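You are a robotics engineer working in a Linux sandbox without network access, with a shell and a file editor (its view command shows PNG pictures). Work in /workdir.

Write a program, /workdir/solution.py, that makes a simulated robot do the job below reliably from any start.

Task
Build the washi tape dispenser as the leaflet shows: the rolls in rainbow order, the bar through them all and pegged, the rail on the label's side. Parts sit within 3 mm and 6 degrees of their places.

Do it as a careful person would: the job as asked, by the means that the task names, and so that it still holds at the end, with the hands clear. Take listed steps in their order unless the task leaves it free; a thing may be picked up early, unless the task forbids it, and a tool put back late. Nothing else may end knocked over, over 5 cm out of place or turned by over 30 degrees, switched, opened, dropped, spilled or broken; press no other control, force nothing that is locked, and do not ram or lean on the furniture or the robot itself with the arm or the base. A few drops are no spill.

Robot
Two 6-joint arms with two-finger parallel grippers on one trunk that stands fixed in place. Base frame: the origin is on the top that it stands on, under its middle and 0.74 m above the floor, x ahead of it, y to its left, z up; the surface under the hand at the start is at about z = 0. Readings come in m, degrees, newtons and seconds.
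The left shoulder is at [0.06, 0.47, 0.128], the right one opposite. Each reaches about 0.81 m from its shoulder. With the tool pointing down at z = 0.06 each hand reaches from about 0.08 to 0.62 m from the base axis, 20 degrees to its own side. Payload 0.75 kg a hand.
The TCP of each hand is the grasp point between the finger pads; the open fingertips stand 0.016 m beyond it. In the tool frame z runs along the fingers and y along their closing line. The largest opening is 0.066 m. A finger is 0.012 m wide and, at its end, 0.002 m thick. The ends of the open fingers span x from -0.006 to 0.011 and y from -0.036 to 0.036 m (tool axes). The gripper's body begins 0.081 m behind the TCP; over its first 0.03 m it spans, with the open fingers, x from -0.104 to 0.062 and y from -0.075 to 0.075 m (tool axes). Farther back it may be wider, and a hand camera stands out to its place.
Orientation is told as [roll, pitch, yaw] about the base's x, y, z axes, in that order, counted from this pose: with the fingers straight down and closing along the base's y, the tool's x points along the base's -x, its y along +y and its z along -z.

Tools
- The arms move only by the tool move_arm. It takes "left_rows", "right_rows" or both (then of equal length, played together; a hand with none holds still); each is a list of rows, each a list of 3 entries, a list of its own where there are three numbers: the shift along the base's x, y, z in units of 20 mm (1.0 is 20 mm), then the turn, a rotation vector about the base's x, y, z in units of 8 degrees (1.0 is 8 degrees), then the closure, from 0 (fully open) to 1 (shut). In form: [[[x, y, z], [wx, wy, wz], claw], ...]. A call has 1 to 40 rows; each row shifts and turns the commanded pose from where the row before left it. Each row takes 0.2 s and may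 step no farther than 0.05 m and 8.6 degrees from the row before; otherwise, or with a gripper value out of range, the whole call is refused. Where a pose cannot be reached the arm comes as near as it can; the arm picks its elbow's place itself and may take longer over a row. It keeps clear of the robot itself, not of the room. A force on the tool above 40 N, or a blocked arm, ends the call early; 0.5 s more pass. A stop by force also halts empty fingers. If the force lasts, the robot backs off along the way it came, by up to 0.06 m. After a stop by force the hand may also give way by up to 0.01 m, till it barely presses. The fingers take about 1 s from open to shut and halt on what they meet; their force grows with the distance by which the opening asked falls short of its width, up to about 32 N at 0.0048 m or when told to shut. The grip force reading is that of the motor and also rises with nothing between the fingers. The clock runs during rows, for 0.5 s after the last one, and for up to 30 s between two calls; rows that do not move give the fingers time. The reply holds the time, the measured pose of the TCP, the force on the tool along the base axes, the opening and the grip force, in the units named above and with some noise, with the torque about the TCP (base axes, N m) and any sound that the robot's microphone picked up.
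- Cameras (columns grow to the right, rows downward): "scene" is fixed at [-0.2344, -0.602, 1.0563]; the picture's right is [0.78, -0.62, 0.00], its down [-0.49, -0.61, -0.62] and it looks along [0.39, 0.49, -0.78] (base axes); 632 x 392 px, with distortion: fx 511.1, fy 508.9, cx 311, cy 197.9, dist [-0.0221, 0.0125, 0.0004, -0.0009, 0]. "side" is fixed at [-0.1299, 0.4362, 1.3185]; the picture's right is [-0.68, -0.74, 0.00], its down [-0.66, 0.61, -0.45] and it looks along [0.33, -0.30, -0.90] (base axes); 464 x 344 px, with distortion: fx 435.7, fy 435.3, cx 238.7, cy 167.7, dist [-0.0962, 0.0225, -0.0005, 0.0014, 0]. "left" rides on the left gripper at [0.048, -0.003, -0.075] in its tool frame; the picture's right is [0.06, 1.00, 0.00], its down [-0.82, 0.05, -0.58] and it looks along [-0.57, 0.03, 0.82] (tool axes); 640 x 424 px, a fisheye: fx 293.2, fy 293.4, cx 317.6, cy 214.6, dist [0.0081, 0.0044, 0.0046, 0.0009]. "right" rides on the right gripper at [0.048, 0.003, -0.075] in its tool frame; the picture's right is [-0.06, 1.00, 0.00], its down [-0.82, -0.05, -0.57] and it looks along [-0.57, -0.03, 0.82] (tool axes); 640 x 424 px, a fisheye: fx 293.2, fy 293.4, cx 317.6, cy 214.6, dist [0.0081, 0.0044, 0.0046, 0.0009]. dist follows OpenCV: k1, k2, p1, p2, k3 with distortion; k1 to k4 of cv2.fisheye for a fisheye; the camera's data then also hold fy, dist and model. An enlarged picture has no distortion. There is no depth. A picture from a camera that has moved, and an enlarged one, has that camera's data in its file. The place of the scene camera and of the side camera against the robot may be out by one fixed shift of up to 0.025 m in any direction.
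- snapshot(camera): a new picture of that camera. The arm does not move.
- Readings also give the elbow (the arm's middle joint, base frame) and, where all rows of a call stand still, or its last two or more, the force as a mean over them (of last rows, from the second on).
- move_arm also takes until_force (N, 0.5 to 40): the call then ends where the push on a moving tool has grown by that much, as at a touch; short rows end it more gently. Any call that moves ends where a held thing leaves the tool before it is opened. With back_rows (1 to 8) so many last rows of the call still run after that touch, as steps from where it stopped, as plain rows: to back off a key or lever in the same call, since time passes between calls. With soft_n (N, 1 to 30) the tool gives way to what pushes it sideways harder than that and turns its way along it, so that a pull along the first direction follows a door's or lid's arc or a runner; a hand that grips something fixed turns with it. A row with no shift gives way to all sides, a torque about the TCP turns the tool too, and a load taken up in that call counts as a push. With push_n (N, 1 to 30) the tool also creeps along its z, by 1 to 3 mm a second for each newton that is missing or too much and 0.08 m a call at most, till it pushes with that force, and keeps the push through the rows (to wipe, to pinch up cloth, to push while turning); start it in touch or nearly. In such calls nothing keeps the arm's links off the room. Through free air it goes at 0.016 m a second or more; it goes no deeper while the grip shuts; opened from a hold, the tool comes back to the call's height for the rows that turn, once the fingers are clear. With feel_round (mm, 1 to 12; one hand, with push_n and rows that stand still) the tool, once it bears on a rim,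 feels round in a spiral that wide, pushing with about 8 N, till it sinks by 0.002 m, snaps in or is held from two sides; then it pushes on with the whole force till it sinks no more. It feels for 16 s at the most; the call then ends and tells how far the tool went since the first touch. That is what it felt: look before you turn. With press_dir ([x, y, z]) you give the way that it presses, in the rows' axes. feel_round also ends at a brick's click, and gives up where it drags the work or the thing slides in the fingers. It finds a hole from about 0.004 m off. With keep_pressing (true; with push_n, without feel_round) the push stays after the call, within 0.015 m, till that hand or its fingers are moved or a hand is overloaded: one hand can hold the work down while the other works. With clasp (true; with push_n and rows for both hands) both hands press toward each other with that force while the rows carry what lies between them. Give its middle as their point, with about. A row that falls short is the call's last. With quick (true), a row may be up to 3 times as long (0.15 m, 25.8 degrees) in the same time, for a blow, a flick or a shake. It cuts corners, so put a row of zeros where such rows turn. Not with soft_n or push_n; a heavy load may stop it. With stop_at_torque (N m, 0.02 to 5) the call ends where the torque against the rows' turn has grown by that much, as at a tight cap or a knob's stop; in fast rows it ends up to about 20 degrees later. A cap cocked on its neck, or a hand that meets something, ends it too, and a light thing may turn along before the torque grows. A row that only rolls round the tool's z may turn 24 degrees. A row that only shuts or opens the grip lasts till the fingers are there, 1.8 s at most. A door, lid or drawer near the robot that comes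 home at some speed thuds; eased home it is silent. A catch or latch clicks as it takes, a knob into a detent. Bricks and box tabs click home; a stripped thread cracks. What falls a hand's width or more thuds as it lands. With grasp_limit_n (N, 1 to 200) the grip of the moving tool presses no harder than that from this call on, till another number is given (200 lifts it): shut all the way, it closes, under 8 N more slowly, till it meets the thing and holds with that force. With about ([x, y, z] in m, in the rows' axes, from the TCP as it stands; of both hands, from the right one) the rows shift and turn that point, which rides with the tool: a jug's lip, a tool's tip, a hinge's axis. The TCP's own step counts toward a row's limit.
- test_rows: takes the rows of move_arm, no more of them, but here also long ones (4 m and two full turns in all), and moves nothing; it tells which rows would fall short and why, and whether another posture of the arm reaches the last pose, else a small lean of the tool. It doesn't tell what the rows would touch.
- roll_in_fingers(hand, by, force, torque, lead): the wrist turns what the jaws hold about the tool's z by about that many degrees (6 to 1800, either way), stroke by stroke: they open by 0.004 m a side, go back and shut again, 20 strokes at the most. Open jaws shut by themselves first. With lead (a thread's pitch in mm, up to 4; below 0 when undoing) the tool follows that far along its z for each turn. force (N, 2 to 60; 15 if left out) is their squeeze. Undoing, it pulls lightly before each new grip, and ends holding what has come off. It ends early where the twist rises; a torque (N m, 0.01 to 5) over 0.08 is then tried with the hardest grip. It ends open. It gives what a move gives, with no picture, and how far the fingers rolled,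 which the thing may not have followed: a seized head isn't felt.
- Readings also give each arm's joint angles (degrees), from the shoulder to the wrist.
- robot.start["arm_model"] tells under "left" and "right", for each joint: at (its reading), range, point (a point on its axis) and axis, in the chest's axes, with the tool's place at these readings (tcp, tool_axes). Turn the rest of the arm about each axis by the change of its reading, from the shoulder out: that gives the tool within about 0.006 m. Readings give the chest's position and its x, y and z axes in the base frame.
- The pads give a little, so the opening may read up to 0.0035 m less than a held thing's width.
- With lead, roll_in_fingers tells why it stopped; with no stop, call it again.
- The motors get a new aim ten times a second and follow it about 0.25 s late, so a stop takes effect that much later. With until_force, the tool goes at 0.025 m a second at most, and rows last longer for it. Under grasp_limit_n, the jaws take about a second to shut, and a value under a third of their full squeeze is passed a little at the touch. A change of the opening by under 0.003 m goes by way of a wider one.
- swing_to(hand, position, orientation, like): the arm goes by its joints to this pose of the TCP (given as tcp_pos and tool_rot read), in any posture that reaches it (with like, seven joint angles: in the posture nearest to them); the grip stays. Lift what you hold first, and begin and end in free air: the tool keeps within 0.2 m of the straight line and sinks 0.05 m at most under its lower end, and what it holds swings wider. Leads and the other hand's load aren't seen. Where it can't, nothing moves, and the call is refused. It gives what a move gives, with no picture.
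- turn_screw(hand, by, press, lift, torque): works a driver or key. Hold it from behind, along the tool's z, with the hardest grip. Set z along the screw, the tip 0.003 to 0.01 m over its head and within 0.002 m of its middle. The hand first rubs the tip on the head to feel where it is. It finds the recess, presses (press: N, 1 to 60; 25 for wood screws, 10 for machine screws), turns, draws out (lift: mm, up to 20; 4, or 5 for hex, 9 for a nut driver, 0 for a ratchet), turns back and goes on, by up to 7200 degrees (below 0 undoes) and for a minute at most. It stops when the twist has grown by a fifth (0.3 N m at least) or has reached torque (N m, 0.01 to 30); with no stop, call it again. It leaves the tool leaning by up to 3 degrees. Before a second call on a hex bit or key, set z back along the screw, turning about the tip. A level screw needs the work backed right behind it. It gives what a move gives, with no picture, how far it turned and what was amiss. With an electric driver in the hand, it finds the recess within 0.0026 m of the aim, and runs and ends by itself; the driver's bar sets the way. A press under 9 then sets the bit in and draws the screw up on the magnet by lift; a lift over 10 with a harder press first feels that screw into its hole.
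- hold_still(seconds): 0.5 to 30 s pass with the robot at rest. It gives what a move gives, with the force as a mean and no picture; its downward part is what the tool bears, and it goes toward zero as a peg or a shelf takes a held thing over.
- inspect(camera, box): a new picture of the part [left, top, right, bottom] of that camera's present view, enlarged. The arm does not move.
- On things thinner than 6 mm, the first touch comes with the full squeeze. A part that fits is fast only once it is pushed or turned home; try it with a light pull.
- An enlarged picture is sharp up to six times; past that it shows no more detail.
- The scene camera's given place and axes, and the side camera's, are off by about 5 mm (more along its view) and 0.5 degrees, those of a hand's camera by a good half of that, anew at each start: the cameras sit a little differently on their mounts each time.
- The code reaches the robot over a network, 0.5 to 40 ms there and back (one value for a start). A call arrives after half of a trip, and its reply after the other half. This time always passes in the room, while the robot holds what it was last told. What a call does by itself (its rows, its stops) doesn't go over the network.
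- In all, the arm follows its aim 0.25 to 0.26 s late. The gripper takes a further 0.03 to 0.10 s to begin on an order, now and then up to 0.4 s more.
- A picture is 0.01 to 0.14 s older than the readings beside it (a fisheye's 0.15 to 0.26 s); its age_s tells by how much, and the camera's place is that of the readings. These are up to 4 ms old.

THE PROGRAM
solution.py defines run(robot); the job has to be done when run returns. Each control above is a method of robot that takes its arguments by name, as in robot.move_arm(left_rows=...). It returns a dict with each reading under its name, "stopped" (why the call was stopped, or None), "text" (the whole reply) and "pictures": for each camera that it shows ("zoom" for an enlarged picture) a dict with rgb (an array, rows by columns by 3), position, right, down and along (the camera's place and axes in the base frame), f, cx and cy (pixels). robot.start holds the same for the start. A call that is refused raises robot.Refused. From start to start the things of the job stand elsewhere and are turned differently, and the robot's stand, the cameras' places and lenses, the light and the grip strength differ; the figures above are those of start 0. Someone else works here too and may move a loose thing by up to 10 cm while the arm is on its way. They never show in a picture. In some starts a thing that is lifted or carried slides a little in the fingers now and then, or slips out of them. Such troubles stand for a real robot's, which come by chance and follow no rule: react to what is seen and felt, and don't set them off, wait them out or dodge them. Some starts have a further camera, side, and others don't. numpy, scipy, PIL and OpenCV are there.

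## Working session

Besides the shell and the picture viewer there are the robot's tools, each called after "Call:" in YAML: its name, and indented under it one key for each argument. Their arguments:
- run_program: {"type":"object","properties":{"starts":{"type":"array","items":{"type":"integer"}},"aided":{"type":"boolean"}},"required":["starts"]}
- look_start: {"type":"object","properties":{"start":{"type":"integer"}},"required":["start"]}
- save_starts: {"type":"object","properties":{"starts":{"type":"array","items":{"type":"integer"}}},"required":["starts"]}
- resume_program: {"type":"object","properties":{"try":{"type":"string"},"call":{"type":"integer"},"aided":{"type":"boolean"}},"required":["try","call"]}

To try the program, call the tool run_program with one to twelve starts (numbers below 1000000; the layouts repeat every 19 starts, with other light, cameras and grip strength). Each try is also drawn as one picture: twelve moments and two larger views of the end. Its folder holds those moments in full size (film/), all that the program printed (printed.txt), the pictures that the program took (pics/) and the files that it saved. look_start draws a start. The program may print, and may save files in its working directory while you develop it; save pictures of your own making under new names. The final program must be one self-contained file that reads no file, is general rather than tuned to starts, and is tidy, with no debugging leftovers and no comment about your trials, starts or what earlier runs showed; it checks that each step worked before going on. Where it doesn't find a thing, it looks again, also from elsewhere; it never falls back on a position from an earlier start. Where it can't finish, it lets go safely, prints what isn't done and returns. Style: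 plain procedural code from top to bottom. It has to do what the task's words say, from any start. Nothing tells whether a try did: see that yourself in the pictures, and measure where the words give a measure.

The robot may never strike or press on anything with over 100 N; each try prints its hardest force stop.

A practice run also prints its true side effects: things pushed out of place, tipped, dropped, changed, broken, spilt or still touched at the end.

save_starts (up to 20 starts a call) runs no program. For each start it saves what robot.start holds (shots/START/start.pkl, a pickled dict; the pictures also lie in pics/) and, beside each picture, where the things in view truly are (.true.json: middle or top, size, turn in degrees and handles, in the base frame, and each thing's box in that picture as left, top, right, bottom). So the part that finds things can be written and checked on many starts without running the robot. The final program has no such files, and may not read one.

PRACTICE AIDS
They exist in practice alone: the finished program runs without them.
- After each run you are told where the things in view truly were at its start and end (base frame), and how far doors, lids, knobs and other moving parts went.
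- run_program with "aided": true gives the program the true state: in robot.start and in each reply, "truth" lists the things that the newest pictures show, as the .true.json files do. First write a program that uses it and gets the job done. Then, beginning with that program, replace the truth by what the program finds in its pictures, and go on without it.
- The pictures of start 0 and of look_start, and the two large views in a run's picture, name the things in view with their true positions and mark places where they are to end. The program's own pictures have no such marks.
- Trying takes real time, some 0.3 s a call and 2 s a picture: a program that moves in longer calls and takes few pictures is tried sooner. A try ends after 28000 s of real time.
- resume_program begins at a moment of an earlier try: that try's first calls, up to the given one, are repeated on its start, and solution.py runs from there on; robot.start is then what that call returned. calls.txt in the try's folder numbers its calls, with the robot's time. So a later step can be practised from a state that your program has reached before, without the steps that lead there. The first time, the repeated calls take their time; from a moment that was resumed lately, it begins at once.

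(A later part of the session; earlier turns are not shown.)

View /workdir/v/a.png

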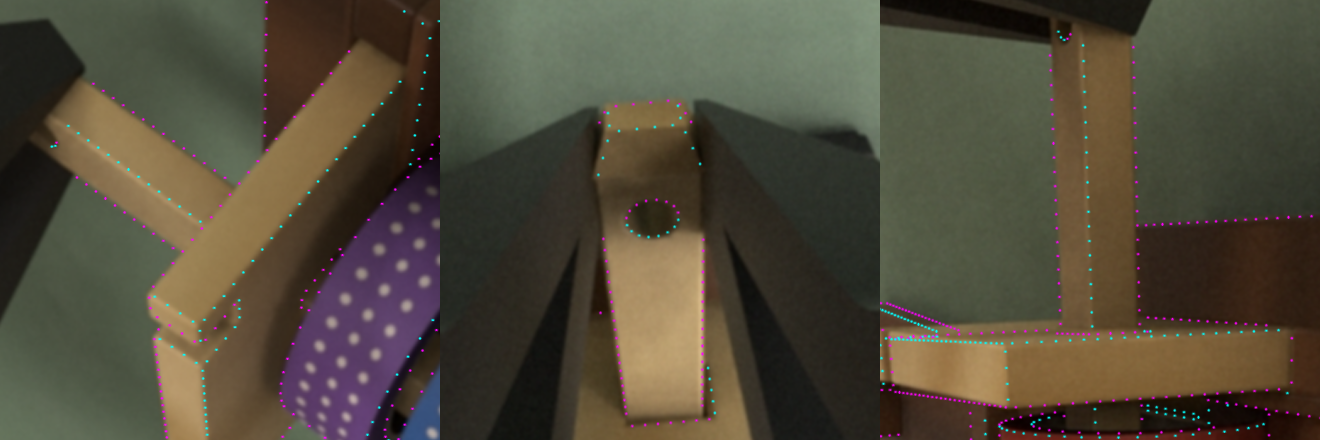

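```bash
cd /workdir && wc -l src/*.py && cat src/a_geom.py src/b_parts.py
```

```text
  173 src/a_geom.py
  104 src/b_parts.py
   83 src/c_arm.py
  135 src/d_belief.py
  185 src/e_vision.py
  257 src/f_find.py
  125 src/g_motion.py
  221 src/h_plan.py
  159 src/i_look.py
  339 src/j_skill.py
  126 src/k_job.py
 1907 total
import itertools
from types import SimpleNamespace as Record

import cv2
import numpy as np
from scipy.linalg import block_diag
from scipy.spatial import ConvexHull
from scipy.spatial.distance import cdist

DEG = np.pi / 180
X, Y, Z = np.eye(3)
FAR = 30.0


# ---------------------------------------------------------------- poses

def unit(v):
    return v / (np.linalg.norm(v, axis=-1, keepdims=True) + 1e-12)


def wrap(angle):
    return (angle + np.pi) % (2 * np.pi) - np.pi


def rotation(vector):
    return cv2.Rodrigues(np.array(vector, float))[0]


def rotvec(R):
    sine = 0.5 * np.array([R[2, 1] - R[1, 2], R[0, 2] - R[2, 0], R[1, 0] - R[0, 1]])
    angle = np.arctan2(np.linalg.norm(sine), 0.5 * (np.trace(R[:3, :3]) - 1))
    if angle > 3:
        return cv2.Rodrigues(np.ascontiguousarray(R[:3, :3]))[0].ravel()
    return unit(sine) * angle


def pose(R=np.eye(3), p=(0, 0, 0)):
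    T = np.eye(4)
    T[:3, :3], T[:3, 3] = R, p
    return T


def shift(x=0.0, y=0.0, z=0.0):
    return pose(p=(x, y, z))


def turn(axis, degrees):
    return pose(rotation(axis * degrees * DEG))


def inverse(T):
    return pose(T[:3, :3].T, -T[:3, :3].T @ T[:3, 3])


def apply(T, points):
    return np.asarray(points, float) @ T[:3, :3].T + T[:3, 3]


def nudge(step):
    """The pose of a small step: three shifts, then a rotation vector."""
    return pose(rotation(step[3:]), step[:3])


def step_of(T):
    return np.r_[T[:3, 3], rotvec(T)]


def adjoint(T):
    """Carries a small step from the frame T into the frame that T is given in."""
    R, A = T[:3, :3], np.zeros((6, 6))
    A[:3, :3] = A[3:, 3:] = R
    A[:3, 3:] = np.cross(T[:3, 3], R.T).T
    return A


def gap(A, B):
    """Distance in mm and angle in degrees between two poses."""
    return np.linalg.norm(A[:3, 3] - B[:3, 3]), np.linalg.norm(rotvec(A[:3, :3].T @ B[:3, :3])) / DEG


def spread(mm, degrees):
    """A covariance of a pose from its standard deviations."""
    return np.diag(np.r_[np.ones(3) * mm, np.ones(3) * degrees * DEG] ** 2)


# ---------------------------------------------------------------- solids and their edges

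def block(x, y, z):
    return np.array(list(itertools.product(x, y, z)), float)


def circle(radius, z, corners=32, centre=(0, 0)):
    a = np.arange(corners) * 2 * np.pi / corners
    return np.c_[centre[0] + radius * np.cos(a), centre[1] + radius * np.sin(a), np.full(corners, z)]


def turned(*rings, corners=32):
    """The corners of a round solid from its rings, each a radius and a height."""
    return np.vstack([circle(radius, z, corners) for radius, z in rings])


def edge_samples(a, b, normal_1, normal_2, pitch):
    """Rows of point, direction, the two face normals and the length that the point stands for."""
    length = np.linalg.norm(b - a)
    count = max(1, round(length / pitch))
    return [np.r_[a + (b - a) * (k + 0.5) / count, (b - a) / length, normal_1, normal_2, length / count]
            for k in range(count)]


def make_shape(solids, outlines=(), pitch=3.0):
    """A shape from the corners of convex solids and from closed outlines drawn on their faces."""
    planes, rows = [], []
    for corners in solids:
        hull = ConvexHull(corners)
        planes.append(np.unique(hull.equations.round(5) + 0.0, axis=0))
        for face, neighbours in enumerate(hull.neighbors):
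            for k, other in enumerate(neighbours):
                n1, n2 = hull.equations[face, :3], hull.equations[other, :3]
                if other > face and n1 @ n2 < 0.9999:
                    rows += edge_samples(*corners[np.delete(hull.simplices[face], k)], n1, n2, pitch)
    rows = np.array(rows)
    real = np.ones(len(rows), bool)
    for a, b in ((slice(6, 9), slice(9, 12)), (slice(9, 12), slice(6, 9))):
        inward = unit(rows[:, a] * np.sum(rows[:, a] * rows[:, b], 1, keepdims=True) - rows[:, b])
        beside = rows[:, :3] + 0.05 * rows[:, a] + 0.2 * inward
        for eq in planes:
            real &= (beside @ eq[:, :3].T + eq[:, 3]).max(1) > 0
    rows = list(rows[real])
    for corners, normal in outlines:
        corners = np.array(corners, float)
        for a, b in zip(corners, np.roll(corners, -1, 0)):
            inward = unit(np.cross(normal, b - a))
            rows += edge_samples(a, b, normal, inward * np.sign(inward @ (corners.mean(0) - a)), pitch)
    corners, rows = np.vstack(solids), np.array(rows)
    low, high = corners.min(0), corners.max(0)
    return Record(solids=solids, outlines=outlines, planes=planes, edges=rows, points=np.vstack([corners, rows[:, :3]]),
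                  low=low, high=high, middle=(low + high) / 2,
                  radius=np.linalg.norm(corners - (low + high) / 2, axis=1).max())


def hidden_by(shape, eye, points, pad=-0.05):
    """Which of the lines from the eye to the points pass through the shape (all in its frame)."""
    hidden = np.zeros(len(points), bool)
    rays = points - eye
    for eq in shape.planes:
        start = eq[:, :3] @ eye + eq[:, 3] - pad
        slope = rays @ eq[:, :3].T + 1e-12
        at = -start / slope
        enter = np.where(slope < 0, at, 0).max(1).clip(0)
        leave = np.where(slope > 0, at, 1).min(1).clip(max=1)
        hidden |= enter < leave
    return hidden


def distance_to(shape, points, limit):
    """A lower bound of the distance from a shape to the nearest of the points; below 0 inside."""
    points = points[np.all((points > shape.low - limit) & (points < shape.high + limit), 1)]
    if not len(points):
        return limit
    return min(limit, *((eq[:, :3] @ points.T + eq[:, 3:]).max(0).min() for eq in shape.planes))


def lowest(bodies):
    return min((shape.points @ T[2, :3]).min() + T[2, 3] for shape, T in bodies)


def clearance(first, second, room=FAR):
    """The room between two lists of (shape, pose), up to a limit; below 0 if they meet."""
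    for (a, A), (b, B) in itertools.product(first, second):
        if room > 0 and np.linalg.norm(apply(A, a.middle) - apply(B, b.middle)) < a.radius + b.radius + room:
            T = inverse(B) @ A
            room = distance_to(a, apply(inverse(T), b.points), distance_to(b, apply(T, a.points), room))
    return room


# ---------------------------------------------------------------- the things of the job (mm)

RAINBOW = ('red', 'orange', 'yellow', 'green', 'blue', 'violet')
BOTH = (-1, 1)
HALF_TURNS = [turn(axis, 180) for axis in (X, Y, Z)]

POCKET_PITCH, CHEEK_X, HOLE_X = 19.15, 66.2, 79.1
BASE = make_shape(
    [block((-85, 85), (-39.8, 39.8), (7.4, 8))]
    + [block((-59, 59), (17.6 * s, 39.8 * s), (8, 19)) for s in BOTH]
    + [block((a * s, b * s), (-39.8, 39.8), (8, 23)) for s in BOTH for a, b in ((59, 61.7), (70.7, 85))]
    + [block((61.7 * s, 70.7 * s), (30.6 * t, 39.8 * t), (8, 23)) for s in BOTH for t in BOTH]
    + [np.vstack([block((-1.45, 1.45), (-14, 14), (8, 25.5)), block((-0.4, 0.4), (-14, 14), [29])])
       + X * k * POCKET_PITCH for k in range(-3, 4)])
CHEEK = make_shape(
    [block((-4, 4), (-30, 30), (-28.4, 20.8))] + [block((-4, 4), y, (20.8, 28.9)) for y in ((-30, -25.3), (-20, 30))],
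    [(block([4 * s], (-7, 7), (-3.7, 6.4))[[0, 1, 3, 2]], X * s) for s in BOTH], pitch=2)
ROLL = make_shape([turned((21, -7.5), (21, 7.5), corners=48)], [(circle(16, 7.5 * s), Z * s) for s in BOTH])
BAR = make_shape([np.vstack([block((-85.6, 85.6), (-5.9, 5.9), (-3.9, 3.9)), block((-91, 91), (-3.8, 3.8), (-2.1, 2.1))])],
                 [(circle(3.1, 3.9 * t, 16, (HOLE_X * s, 0)), Z * t) for s in BOTH for t in BOTH], pitch=2)
PEG = make_shape([turned((6.4, 0), (6.4, 10.8), (4, 13), corners=24),
                  turned((2.35, 0), (2.35, -10.4), (1.1, -14), corners=24)], pitch=1.5)
RAIL = make_shape([block((-80, 80), (-2, 2), (-6, 10))]
                  + [block(x, (-2, 2), (-10, -6)) for x in ((-80, -71), (-61.7, 61.7), (71, 80))])
BAR_REST = make_shape([block((-70, 70), (-45, 45), (0, 6))]
                      + [block((40 * s, 50 * s), y, (6, 13.8)) for s in BOTH for y in ((-40, -12), (15.7, 23.5), (28.5, 36.5))])
PARTS_HOLDER = make_shape([block((-105, 105), (-35, 35), (0, 6))]
                          + [block(x, (-35, 35), (6, 22)) for x in ((-105, -80), (-70, -25), (-15, 105))])
ROLL_HOLDER = make_shape([block((-150, 150), (-30, 30), (0, 7))]
                         + [block((-150, 150), (15 * s, 30 * s), (7, 14)) for s in BOTH], pitch=5)
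LEAFLET = make_shape([np.vstack([block((-210, 210), (-96, 96), [0]), block((-210, 210), [0], [265])])], pitch=10)
WALL = make_shape([block((690, 800), (-900, 900), (0, 900))], pitch=900)

# Each material's colour as ln(R/G), ln(B/G) and ln(G), less the table's: the means, then the deviations.
MATERIALS = {
    'table': ((0, 0, -0.15), (0.04, 0.045, 0.4)),
    'black': ((0.13, 0.15, -1.5), (0.07, 0.08, 0.5)),
    'white': ((0.17, 0.13, 0.3), (0.06, 0.06, 0.35)),
    'dark wood': ((0.44, -0.08, -0.98), (0.13, 0.12, 0.42)),
    'light wood': ((0.32, -0.18, 0.05), (0.07, 0.08, 0.4)),
    'brass': ((0.37, -0.65, -0.15), (0.12, 0.3, 0.5)),
    'red': ((0.94, 0.01, -0.6), (0.18, 0.1, 0.45)),
    'orange': ((0.6, -0.54, -0.15), (0.11, 0.19, 0.42)),
    'yellow': ((0.3, -0.66, 0.13), (0.06, 0.2, 0.42)),
    'green': ((-0.23, -0.32, -0.08), (0.12, 0.11, 0.45)),
    'blue': ((-0.19, 0.52, -0.3), (0.17, 0.15, 0.45)),
    'violet': ((0.44, 0.6, -0.52), (0.1, 0.17, 0.45)),
}


def make_kind(shape, material, rests, grips=(), same=(), twins=(), yaws=180, top_only=False, home=None):
    """rests: how it may lie, as (pose, doubt in height, doubt in tilt); same, twins: turns that leave it quite
    or nearly alike; yaws: the turn about the vertical after which it looks alike; home: its holder."""
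    grips = [grip for grip in grips if clearance(fingers_at(grip.T, grip.width + 3), [(shape, shift())], 1) > 0.8]
    return Record(shape=shape, material=material, rests=rests, grips=grips, same=[shift(), *same], twins=[*twins],
                  yaws=yaws, top_only=top_only, home=home, is_part=len(rests) > 1, is_round=len(same) > 4,
                  rough=spread(0.1, 0.1) if grips else spread(1.5, 0.7))


def grips_round(axis, point, width, short, cost=0.0, spins=(0,)):
    """Tool poses that close along an axis through a point, from all sides; the pads stay short of the point."""
    across = pose(np.c_[np.roll(axis, -1), axis, np.roll(axis, 1)], point)
    return [Record(T=turn(Z, spin) @ across @ turn(Y, side) @ turn(Z, flip) @ shift(z=-short) @ inverse(PADS),
                   width=width, cost=cost) for spin in spins for side in range(0, 360, 15) for flip in (0, 180)]


def kinds_of_things():
    over, flat, spins = turn(Y, 90), [(shift(), 0.1, 0.1)], range(0, 180, 15)
    all_round = [turn(Z, a) for a in range(0, 360, 15)]
    kinds = {'base': make_kind(BASE, 'dark wood', flat, grips_round(X, (0, 0, 23), 41.2, 0))}
    roll = make_kind(
        ROLL, None, [(shift(z=29) @ over, 1, 1.5), (shift(z=21), 3, 3)]
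        + [(shift(z=26) @ turn(Y, 35 * s), 4, 20) for s in BOTH],
        grips_round(Y, (0, 0, 0), 42, 0, 0, spins) + grips_round(Y, (0, 0, 0), 42, 3.5, 3, spins)
        + grips_round(Z, (0, 0, 0), 15, 19.5, 3),
        same=all_round[1:] + [T @ HALF_TURNS[0] for T in all_round], home='roll holder')
    kinds |= {colour + ' roll': Record(**vars(roll) | {'material': colour}) for colour in RAINBOW}
    kinds['roll holder'] = make_kind(ROLL_HOLDER, 'light wood', flat, top_only=True)
    kinds['bar'] = make_kind(
        BAR, 'light wood', [(T, 0.3, 0.3) for T in (shift(z=18), shift(z=4), shift(z=6) @ turn(X, 90))],
        [grip for x in (-83, -30, 30, 83) for grip in grips_round(Y, (x, 0, 0), 12, 0)]
        + grips_round(Y, (0, 0, 0), 12, 3) + grips_round(Z, (0, 0, 0), 8, 2, 1), same=HALF_TURNS, home='bar rest')
    for grip in kinds['bar'].grips:
        camera_looks_away = grip.T[0, 0] * grip.T[0, 3] < -40
        grip.cost += 4 * camera_looks_away
    kinds['first cheek'] = kinds['second cheek'] = make_kind(
        CHEEK, 'light wood', [(shift(z=35), 1, 1), (shift(z=4) @ over, 1, 1)]
        + [(shift(z=22) @ turn(Y, 55 * s), 8, 15) for s in BOTH],
        grips_round(X, (0, 0, 0), 8, 18) + grips_round(Y, (0, 0, 0), 60, 3, 4) + grips_round(Z, (0, 0, 0), 58, 3, 3),
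        twins=[turn(X, a) @ turn(Z, b) for a in (0, 90, 180, 270) for b in (0, 180)][1:], home='parts holder')
    kinds['parts holder'] = make_kind(PARTS_HOLDER, 'dark wood', flat, twins=HALF_TURNS[2:])
    kinds['bar rest'] = make_kind(BAR_REST, 'dark wood', flat, twins=HALF_TURNS[2:])
    kinds['rail'] = make_kind(
        RAIL, 'white', [(shift(z=16), 0.3, 1), (shift(z=2) @ turn(X, 90), 1, 1)],
        [grip for x in (-25, 25) for grip in grips_round(Y, (x, 0, 0), 4, 1) + grips_round(Z, (x, 0, 0), 20, 4.5, 3)],
        same=HALF_TURNS[2:], twins=HALF_TURNS[:1], top_only=True, home='bar rest')
    kinds['first peg'] = kinds['second peg'] = make_kind(
        PEG, 'brass', [(T, 0.5, 3) for T in (shift(z=6.5) @ over, shift(z=13) @ turn(Y, 180), shift(z=14))],
        grips_round(Y, (0, 0, 6.5), 13, 3.5, 0, spins) + grips_round(Y, (0, 0, -9), 5, 2.5, 1, spins)
        + grips_round(Z, (0, 0, -0.5), 27, 3.5, 4),
        same=all_round[1:], yaws=360)
    return kinds
```

```bash
cd /workdir && cat src/c_arm.py src/d_belief.py
```

```text
# ---------------------------------------------------------------- the arms

UPPER_ARM, FOREARM, HAND = np.hypot(300, 60), 300.0, 199.8
JOINT_LOW = np.array([-170, -85, 14, -150, 15, -166]) * DEG
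JOINT_HIGH = np.array([170, 78, 160, 150, 121, 166]) * DEG
DROOP = np.array([0, 0.003, 0.00136, 0.0065, 0.00245, 0]) * DEG
OPENING, FINGERTIP = 66.0, 16.0

PADS = shift(x=3.2, z=10)
FINGERS = {s: make_shape([np.vstack([block((-1.4, 8.6), (0, 1.55 * s), [FINGERTIP]),
                                     block((-23, 20.7), (5.9 * s, 27.8 * s), [-44]),
                                     block((-23, 21), (6.5 * s, 28 * s), [-54]),
                                     block((-16, 16), (6.5 * s, 28 * s), [-81])])], pitch=2) for s in BOTH}
PALM = make_shape([block((-24, 24), (-75, 75), (-112, -81)), block((20, 63), (-18, 18), (-100, -68)),
                   block((-112, -20), (-25, 25), (-160, -102)), block((-40, 32), (-36, 36), (-235, -100))], pitch=8)
FOREARM_TUBE = make_shape([block((-30, 30), (-30, 30), (-FOREARM, 0))], pitch=15)
MAST = make_shape([turned((r, low), (r, high), corners=12)
                   for r, low, high in ((48, 0, 40), (35, 40, 480), (110, 480, 750))], pitch=10)
SHOULDER = make_shape([turned((100, 0), (100, 12), corners=12), turned((70, 12), (70, 170), corners=12)], pitch=10)


def forward(arm, q):
    """The tool's pose at these joint angles, and the step in its own frame that each joint gives it."""
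    waist = rotation(Z * q[0])
    elbow = arm.shoulder + UPPER_ARM * waist @ rotation(Y * q[1])[:, 2]
    forearm = waist @ rotation(Y * (q[1] + q[2])) @ rotation(Z * q[3])
    wrist = elbow + FOREARM * forearm[:, 2]
    R = forearm @ rotation(Y * q[4]) @ rotation(Z * q[5])
    tcp = wrist + HAND * R[:, 2]
    axes = np.array([Z, waist[:, 1], waist[:, 1], forearm[:, 2], forearm[:, 1], R[:, 2]])
    levers = tcp - np.array([arm.shoulder, arm.shoulder, elbow, wrist, wrist, wrist])
    return pose(R, tcp), np.c_[np.cross(axes, levers) @ R, axes @ R].T


def joints_for(arm, T):
    """The joint angles, elbow up, for one tool pose or a stack of them."""
    wrist = T[..., :3, 3] - HAND * T[..., :3, 2] - arm.shoulder
    waist, out = np.arctan2(wrist[..., 1], wrist[..., 0]), np.hypot(wrist[..., 0], wrist[..., 1])
    span = out ** 2 + wrist[..., 2] ** 2
    elbow = np.arccos(np.clip((span - UPPER_ARM ** 2 - FOREARM ** 2) / (2 * UPPER_ARM * FOREARM), -1, 1))
    lift = np.arctan2(out, wrist[..., 2]) - np.arctan2(FOREARM * np.sin(elbow), UPPER_ARM + FOREARM * np.cos(elbow))
    c, s, C, S = (f(a)[..., None] for a in (waist, lift + elbow) for f in (np.cos, np.sin))
    ahead, y = c * T[..., 0, :3] + s * T[..., 1, :3], c * T[..., 1, :3] - s * T[..., 0, :3]
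    x, z = C * ahead - S * T[..., 2, :3], S * ahead + C * T[..., 2, :3]
    return np.stack([waist, lift, elbow, np.arctan2(y[..., 2], x[..., 2]), np.arccos(np.clip(z[..., 2], -1, 1)),
                     np.arctan2(z[..., 1], -z[..., 0])], -1)


def command_for(arm, q, lead=0):
    """The pose to command for the soft joints to bear the arm's weight at these angles, each led on by so much."""
    T, J = forward(arm, q)
    levers = (adjoint(pose(T[:3, :3]) @ shift(z=120)) @ J)[2] + (0, 117, 0, 0, 0, 0)
    return forward(arm, np.clip(q + lead + DROOP * levers, JOINT_LOW - 3 * DEG, JOINT_HIGH + 3 * DEG))[0]


def joint_room(q):
    """Degrees to the nearest joint limit."""
    return np.minimum(q - JOINT_LOW, JOINT_HIGH - q).min(-1) / DEG


def fingers_at(T, width):
    return [(FINGERS[s], T @ shift(y=s * width / 2)) for s in BOTH]


def hand_at(T, width):
    return fingers_at(T, width) + [(PALM, T)]


def opening_for(grip):
    return min(OPENING, grip.width + 13)


def read_pose(reading, side):
    roll, pitch, yaw = reading[side + '_tool_rot']
    return (shift(*np.multiply(reading[side + '_tcp_pos'], 1000))
            @ turn(Z, yaw) @ turn(Y, pitch) @ turn(X, roll) @ turn(Y, 180))


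def camera_pose(picture):
    u, _, v = np.linalg.svd(np.c_[picture['right'], picture['down'], picture['along']])
    return pose(u @ v, np.multiply(picture['position'], 1000))


# ---------------------------------------------------------------- where things are: one Kalman filter
# Its state holds each arm's joint offsets, the bend of each hand, each camera's seat and each thing's pose
# in its parent, which is the room, a hand or the base.

BEND = spread(1.0, 0.4)


def add_frame(job, cov, **fields):
    size = len(job.cov)
    job.cov = np.pad(job.cov, (0, 6))
    job.cov[size:, size:] = cov
    job.frames.append(Record(at=slice(size, size + 6), **fields))
    return job.frames[-1]


def make_job(robot):
    start = robot.start
    job = Record(robot=robot, reading=start, cov=np.zeros((0, 0)), frames=[], arms=[], things={},
                 palette=make_palette(), fixtures={'mast': (MAST, shift())})
    for side in ('left', 'right'):
        shoulder = 1000 * np.add(start['arm_model'][side]['point'][1], start['chest position'])
        T = read_pose(start, side)
        arm = add_frame(job, np.diag(np.array([1.2, 1.2, 1.2, 2.5, 2.5, 2.5]) * DEG) ** 2, side=side, parent=None,
                        shoulder=shoulder, offset=np.zeros(6), width=OPENING, claw=0.0, drag=np.zeros((2, 6)),
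                        lens=start['pictures'][side], table=None, held=None, grip=None, way_out=None,
                        number=len(job.arms))
        arm.q = joints_for(arm, T)
        arm.aim = command_for(arm, arm.q)
        arm.tool = add_frame(job, BEND, parent=arm, T=shift())
        arm.camera = add_frame(job, spread(3, 0.25), parent=arm.tool, T=inverse(T) @ camera_pose(arm.lens))
        job.arms.append(arm)
        job.fixtures[side] = (SHOULDER, shift(*shoulder[:2]))
    for name, kind in kinds_of_things().items():
        job.things[name] = add_frame(job, 0, name=name, parent=None, T=shift(), seat=shift(), found=False,
                                     known=False, astray=False, **vars(kind))
    return job


def is_arm(frame):
    return hasattr(frame, 'offset')


def other_arm(job, arm):
    return job.arms[1 - arm.number]


def found_things(job):
    return [thing for thing in job.things.values() if thing.found]


def world(frame):
    if frame is None:
        return shift()
    return forward(frame, frame.q + frame.offset)[0] if is_arm(frame) else world(frame.parent) @ frame.T


def sensitivity(job, frame):
    """How the filter's state moves a frame, as a step in the frame's own axes."""
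    G = np.zeros((6, len(job.cov)))
    if is_arm(frame):
        G[:, frame.at] = forward(frame, frame.q + frame.offset)[1]
    elif frame is not None:
        G = adjoint(inverse(frame.T)) @ sensitivity(job, frame.parent)
        if frame.at is not None:
            G[:, frame.at] += np.eye(6)
    return G


def relative(job, frame, origin):
    """A frame's pose as seen from another, and how the state moves it there."""
    T = inverse(world(origin)) @ world(frame)
    return T, sensitivity(job, frame) - adjoint(inverse(T)) @ sensitivity(job, origin)


def set_joints(job, arm, q):
    """Takes new joint readings; the hand's bend is forgotten as the posture changes."""
    keep = np.exp(-0.004 - np.linalg.norm(q - arm.q) / (60 * DEG))
    at, arm.q = arm.tool.at, q
    arm.tool.T = nudge(keep * step_of(arm.tool.T))
    job.cov[at] *= keep
    job.cov[:, at] *= keep
    job.cov[at, at] += (1 - keep ** 2) * BEND


def doubt_in(axes, frame, mm, degrees):
    """A covariance given about some axes of the room, as one of the frame's own step."""
    A = adjoint(inverse(world(frame)) @ axes)
    return A @ spread(np.array(mm), np.array(degrees)) @ A.T


def level_doubt(frame, mm, degrees):
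    return doubt_in(shift(*world(frame)[:3, 3]), frame, mm, degrees)


def put_frame(job, frame, parent, T):
    """Sets a frame anew at a pose in the room, with no doubt yet."""
    frame.parent, frame.T = parent, inverse(world(parent)) @ T
    job.cov[frame.at] = job.cov[:, frame.at] = 0


def attach(job, frame, parent):
    """Lets a frame ride with a new parent, or stand in the room; what is known of its pose stays."""
    A = np.eye(len(job.cov))
    frame.T, A[frame.at] = relative(job, frame, parent)
    frame.parent, job.cov = parent, A @ job.cov @ A.T


def loosen(job, frame, cov):
    job.cov[frame.at, frame.at] += cov


def absorb(job, H, fit, rough=0):
    """Corrects the state by a measurement in information form; rough is the error that its model adds."""
    across = job.cov @ H.T
    gain = across @ np.linalg.inv(fit.information @ (H @ across + rough) + np.eye(6))
    step = gain @ fit.pull
    job.cov -= gain @ fit.information @ across.T
    job.cov = (job.cov + job.cov.T) / 2
    for frame in job.frames:
        if is_arm(frame):
            frame.offset = frame.offset + step[frame.at]
        else:
            frame.T = frame.T @ nudge(step[frame.at])


def saved_belief(job):
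    return job.cov.copy(), [dict(vars(frame)) for frame in job.frames]


def restore_belief(job, saved):
    job.cov = saved[0].copy()
    for frame, fields in zip(job.frames, saved[1]):
        vars(frame).update(fields)
```

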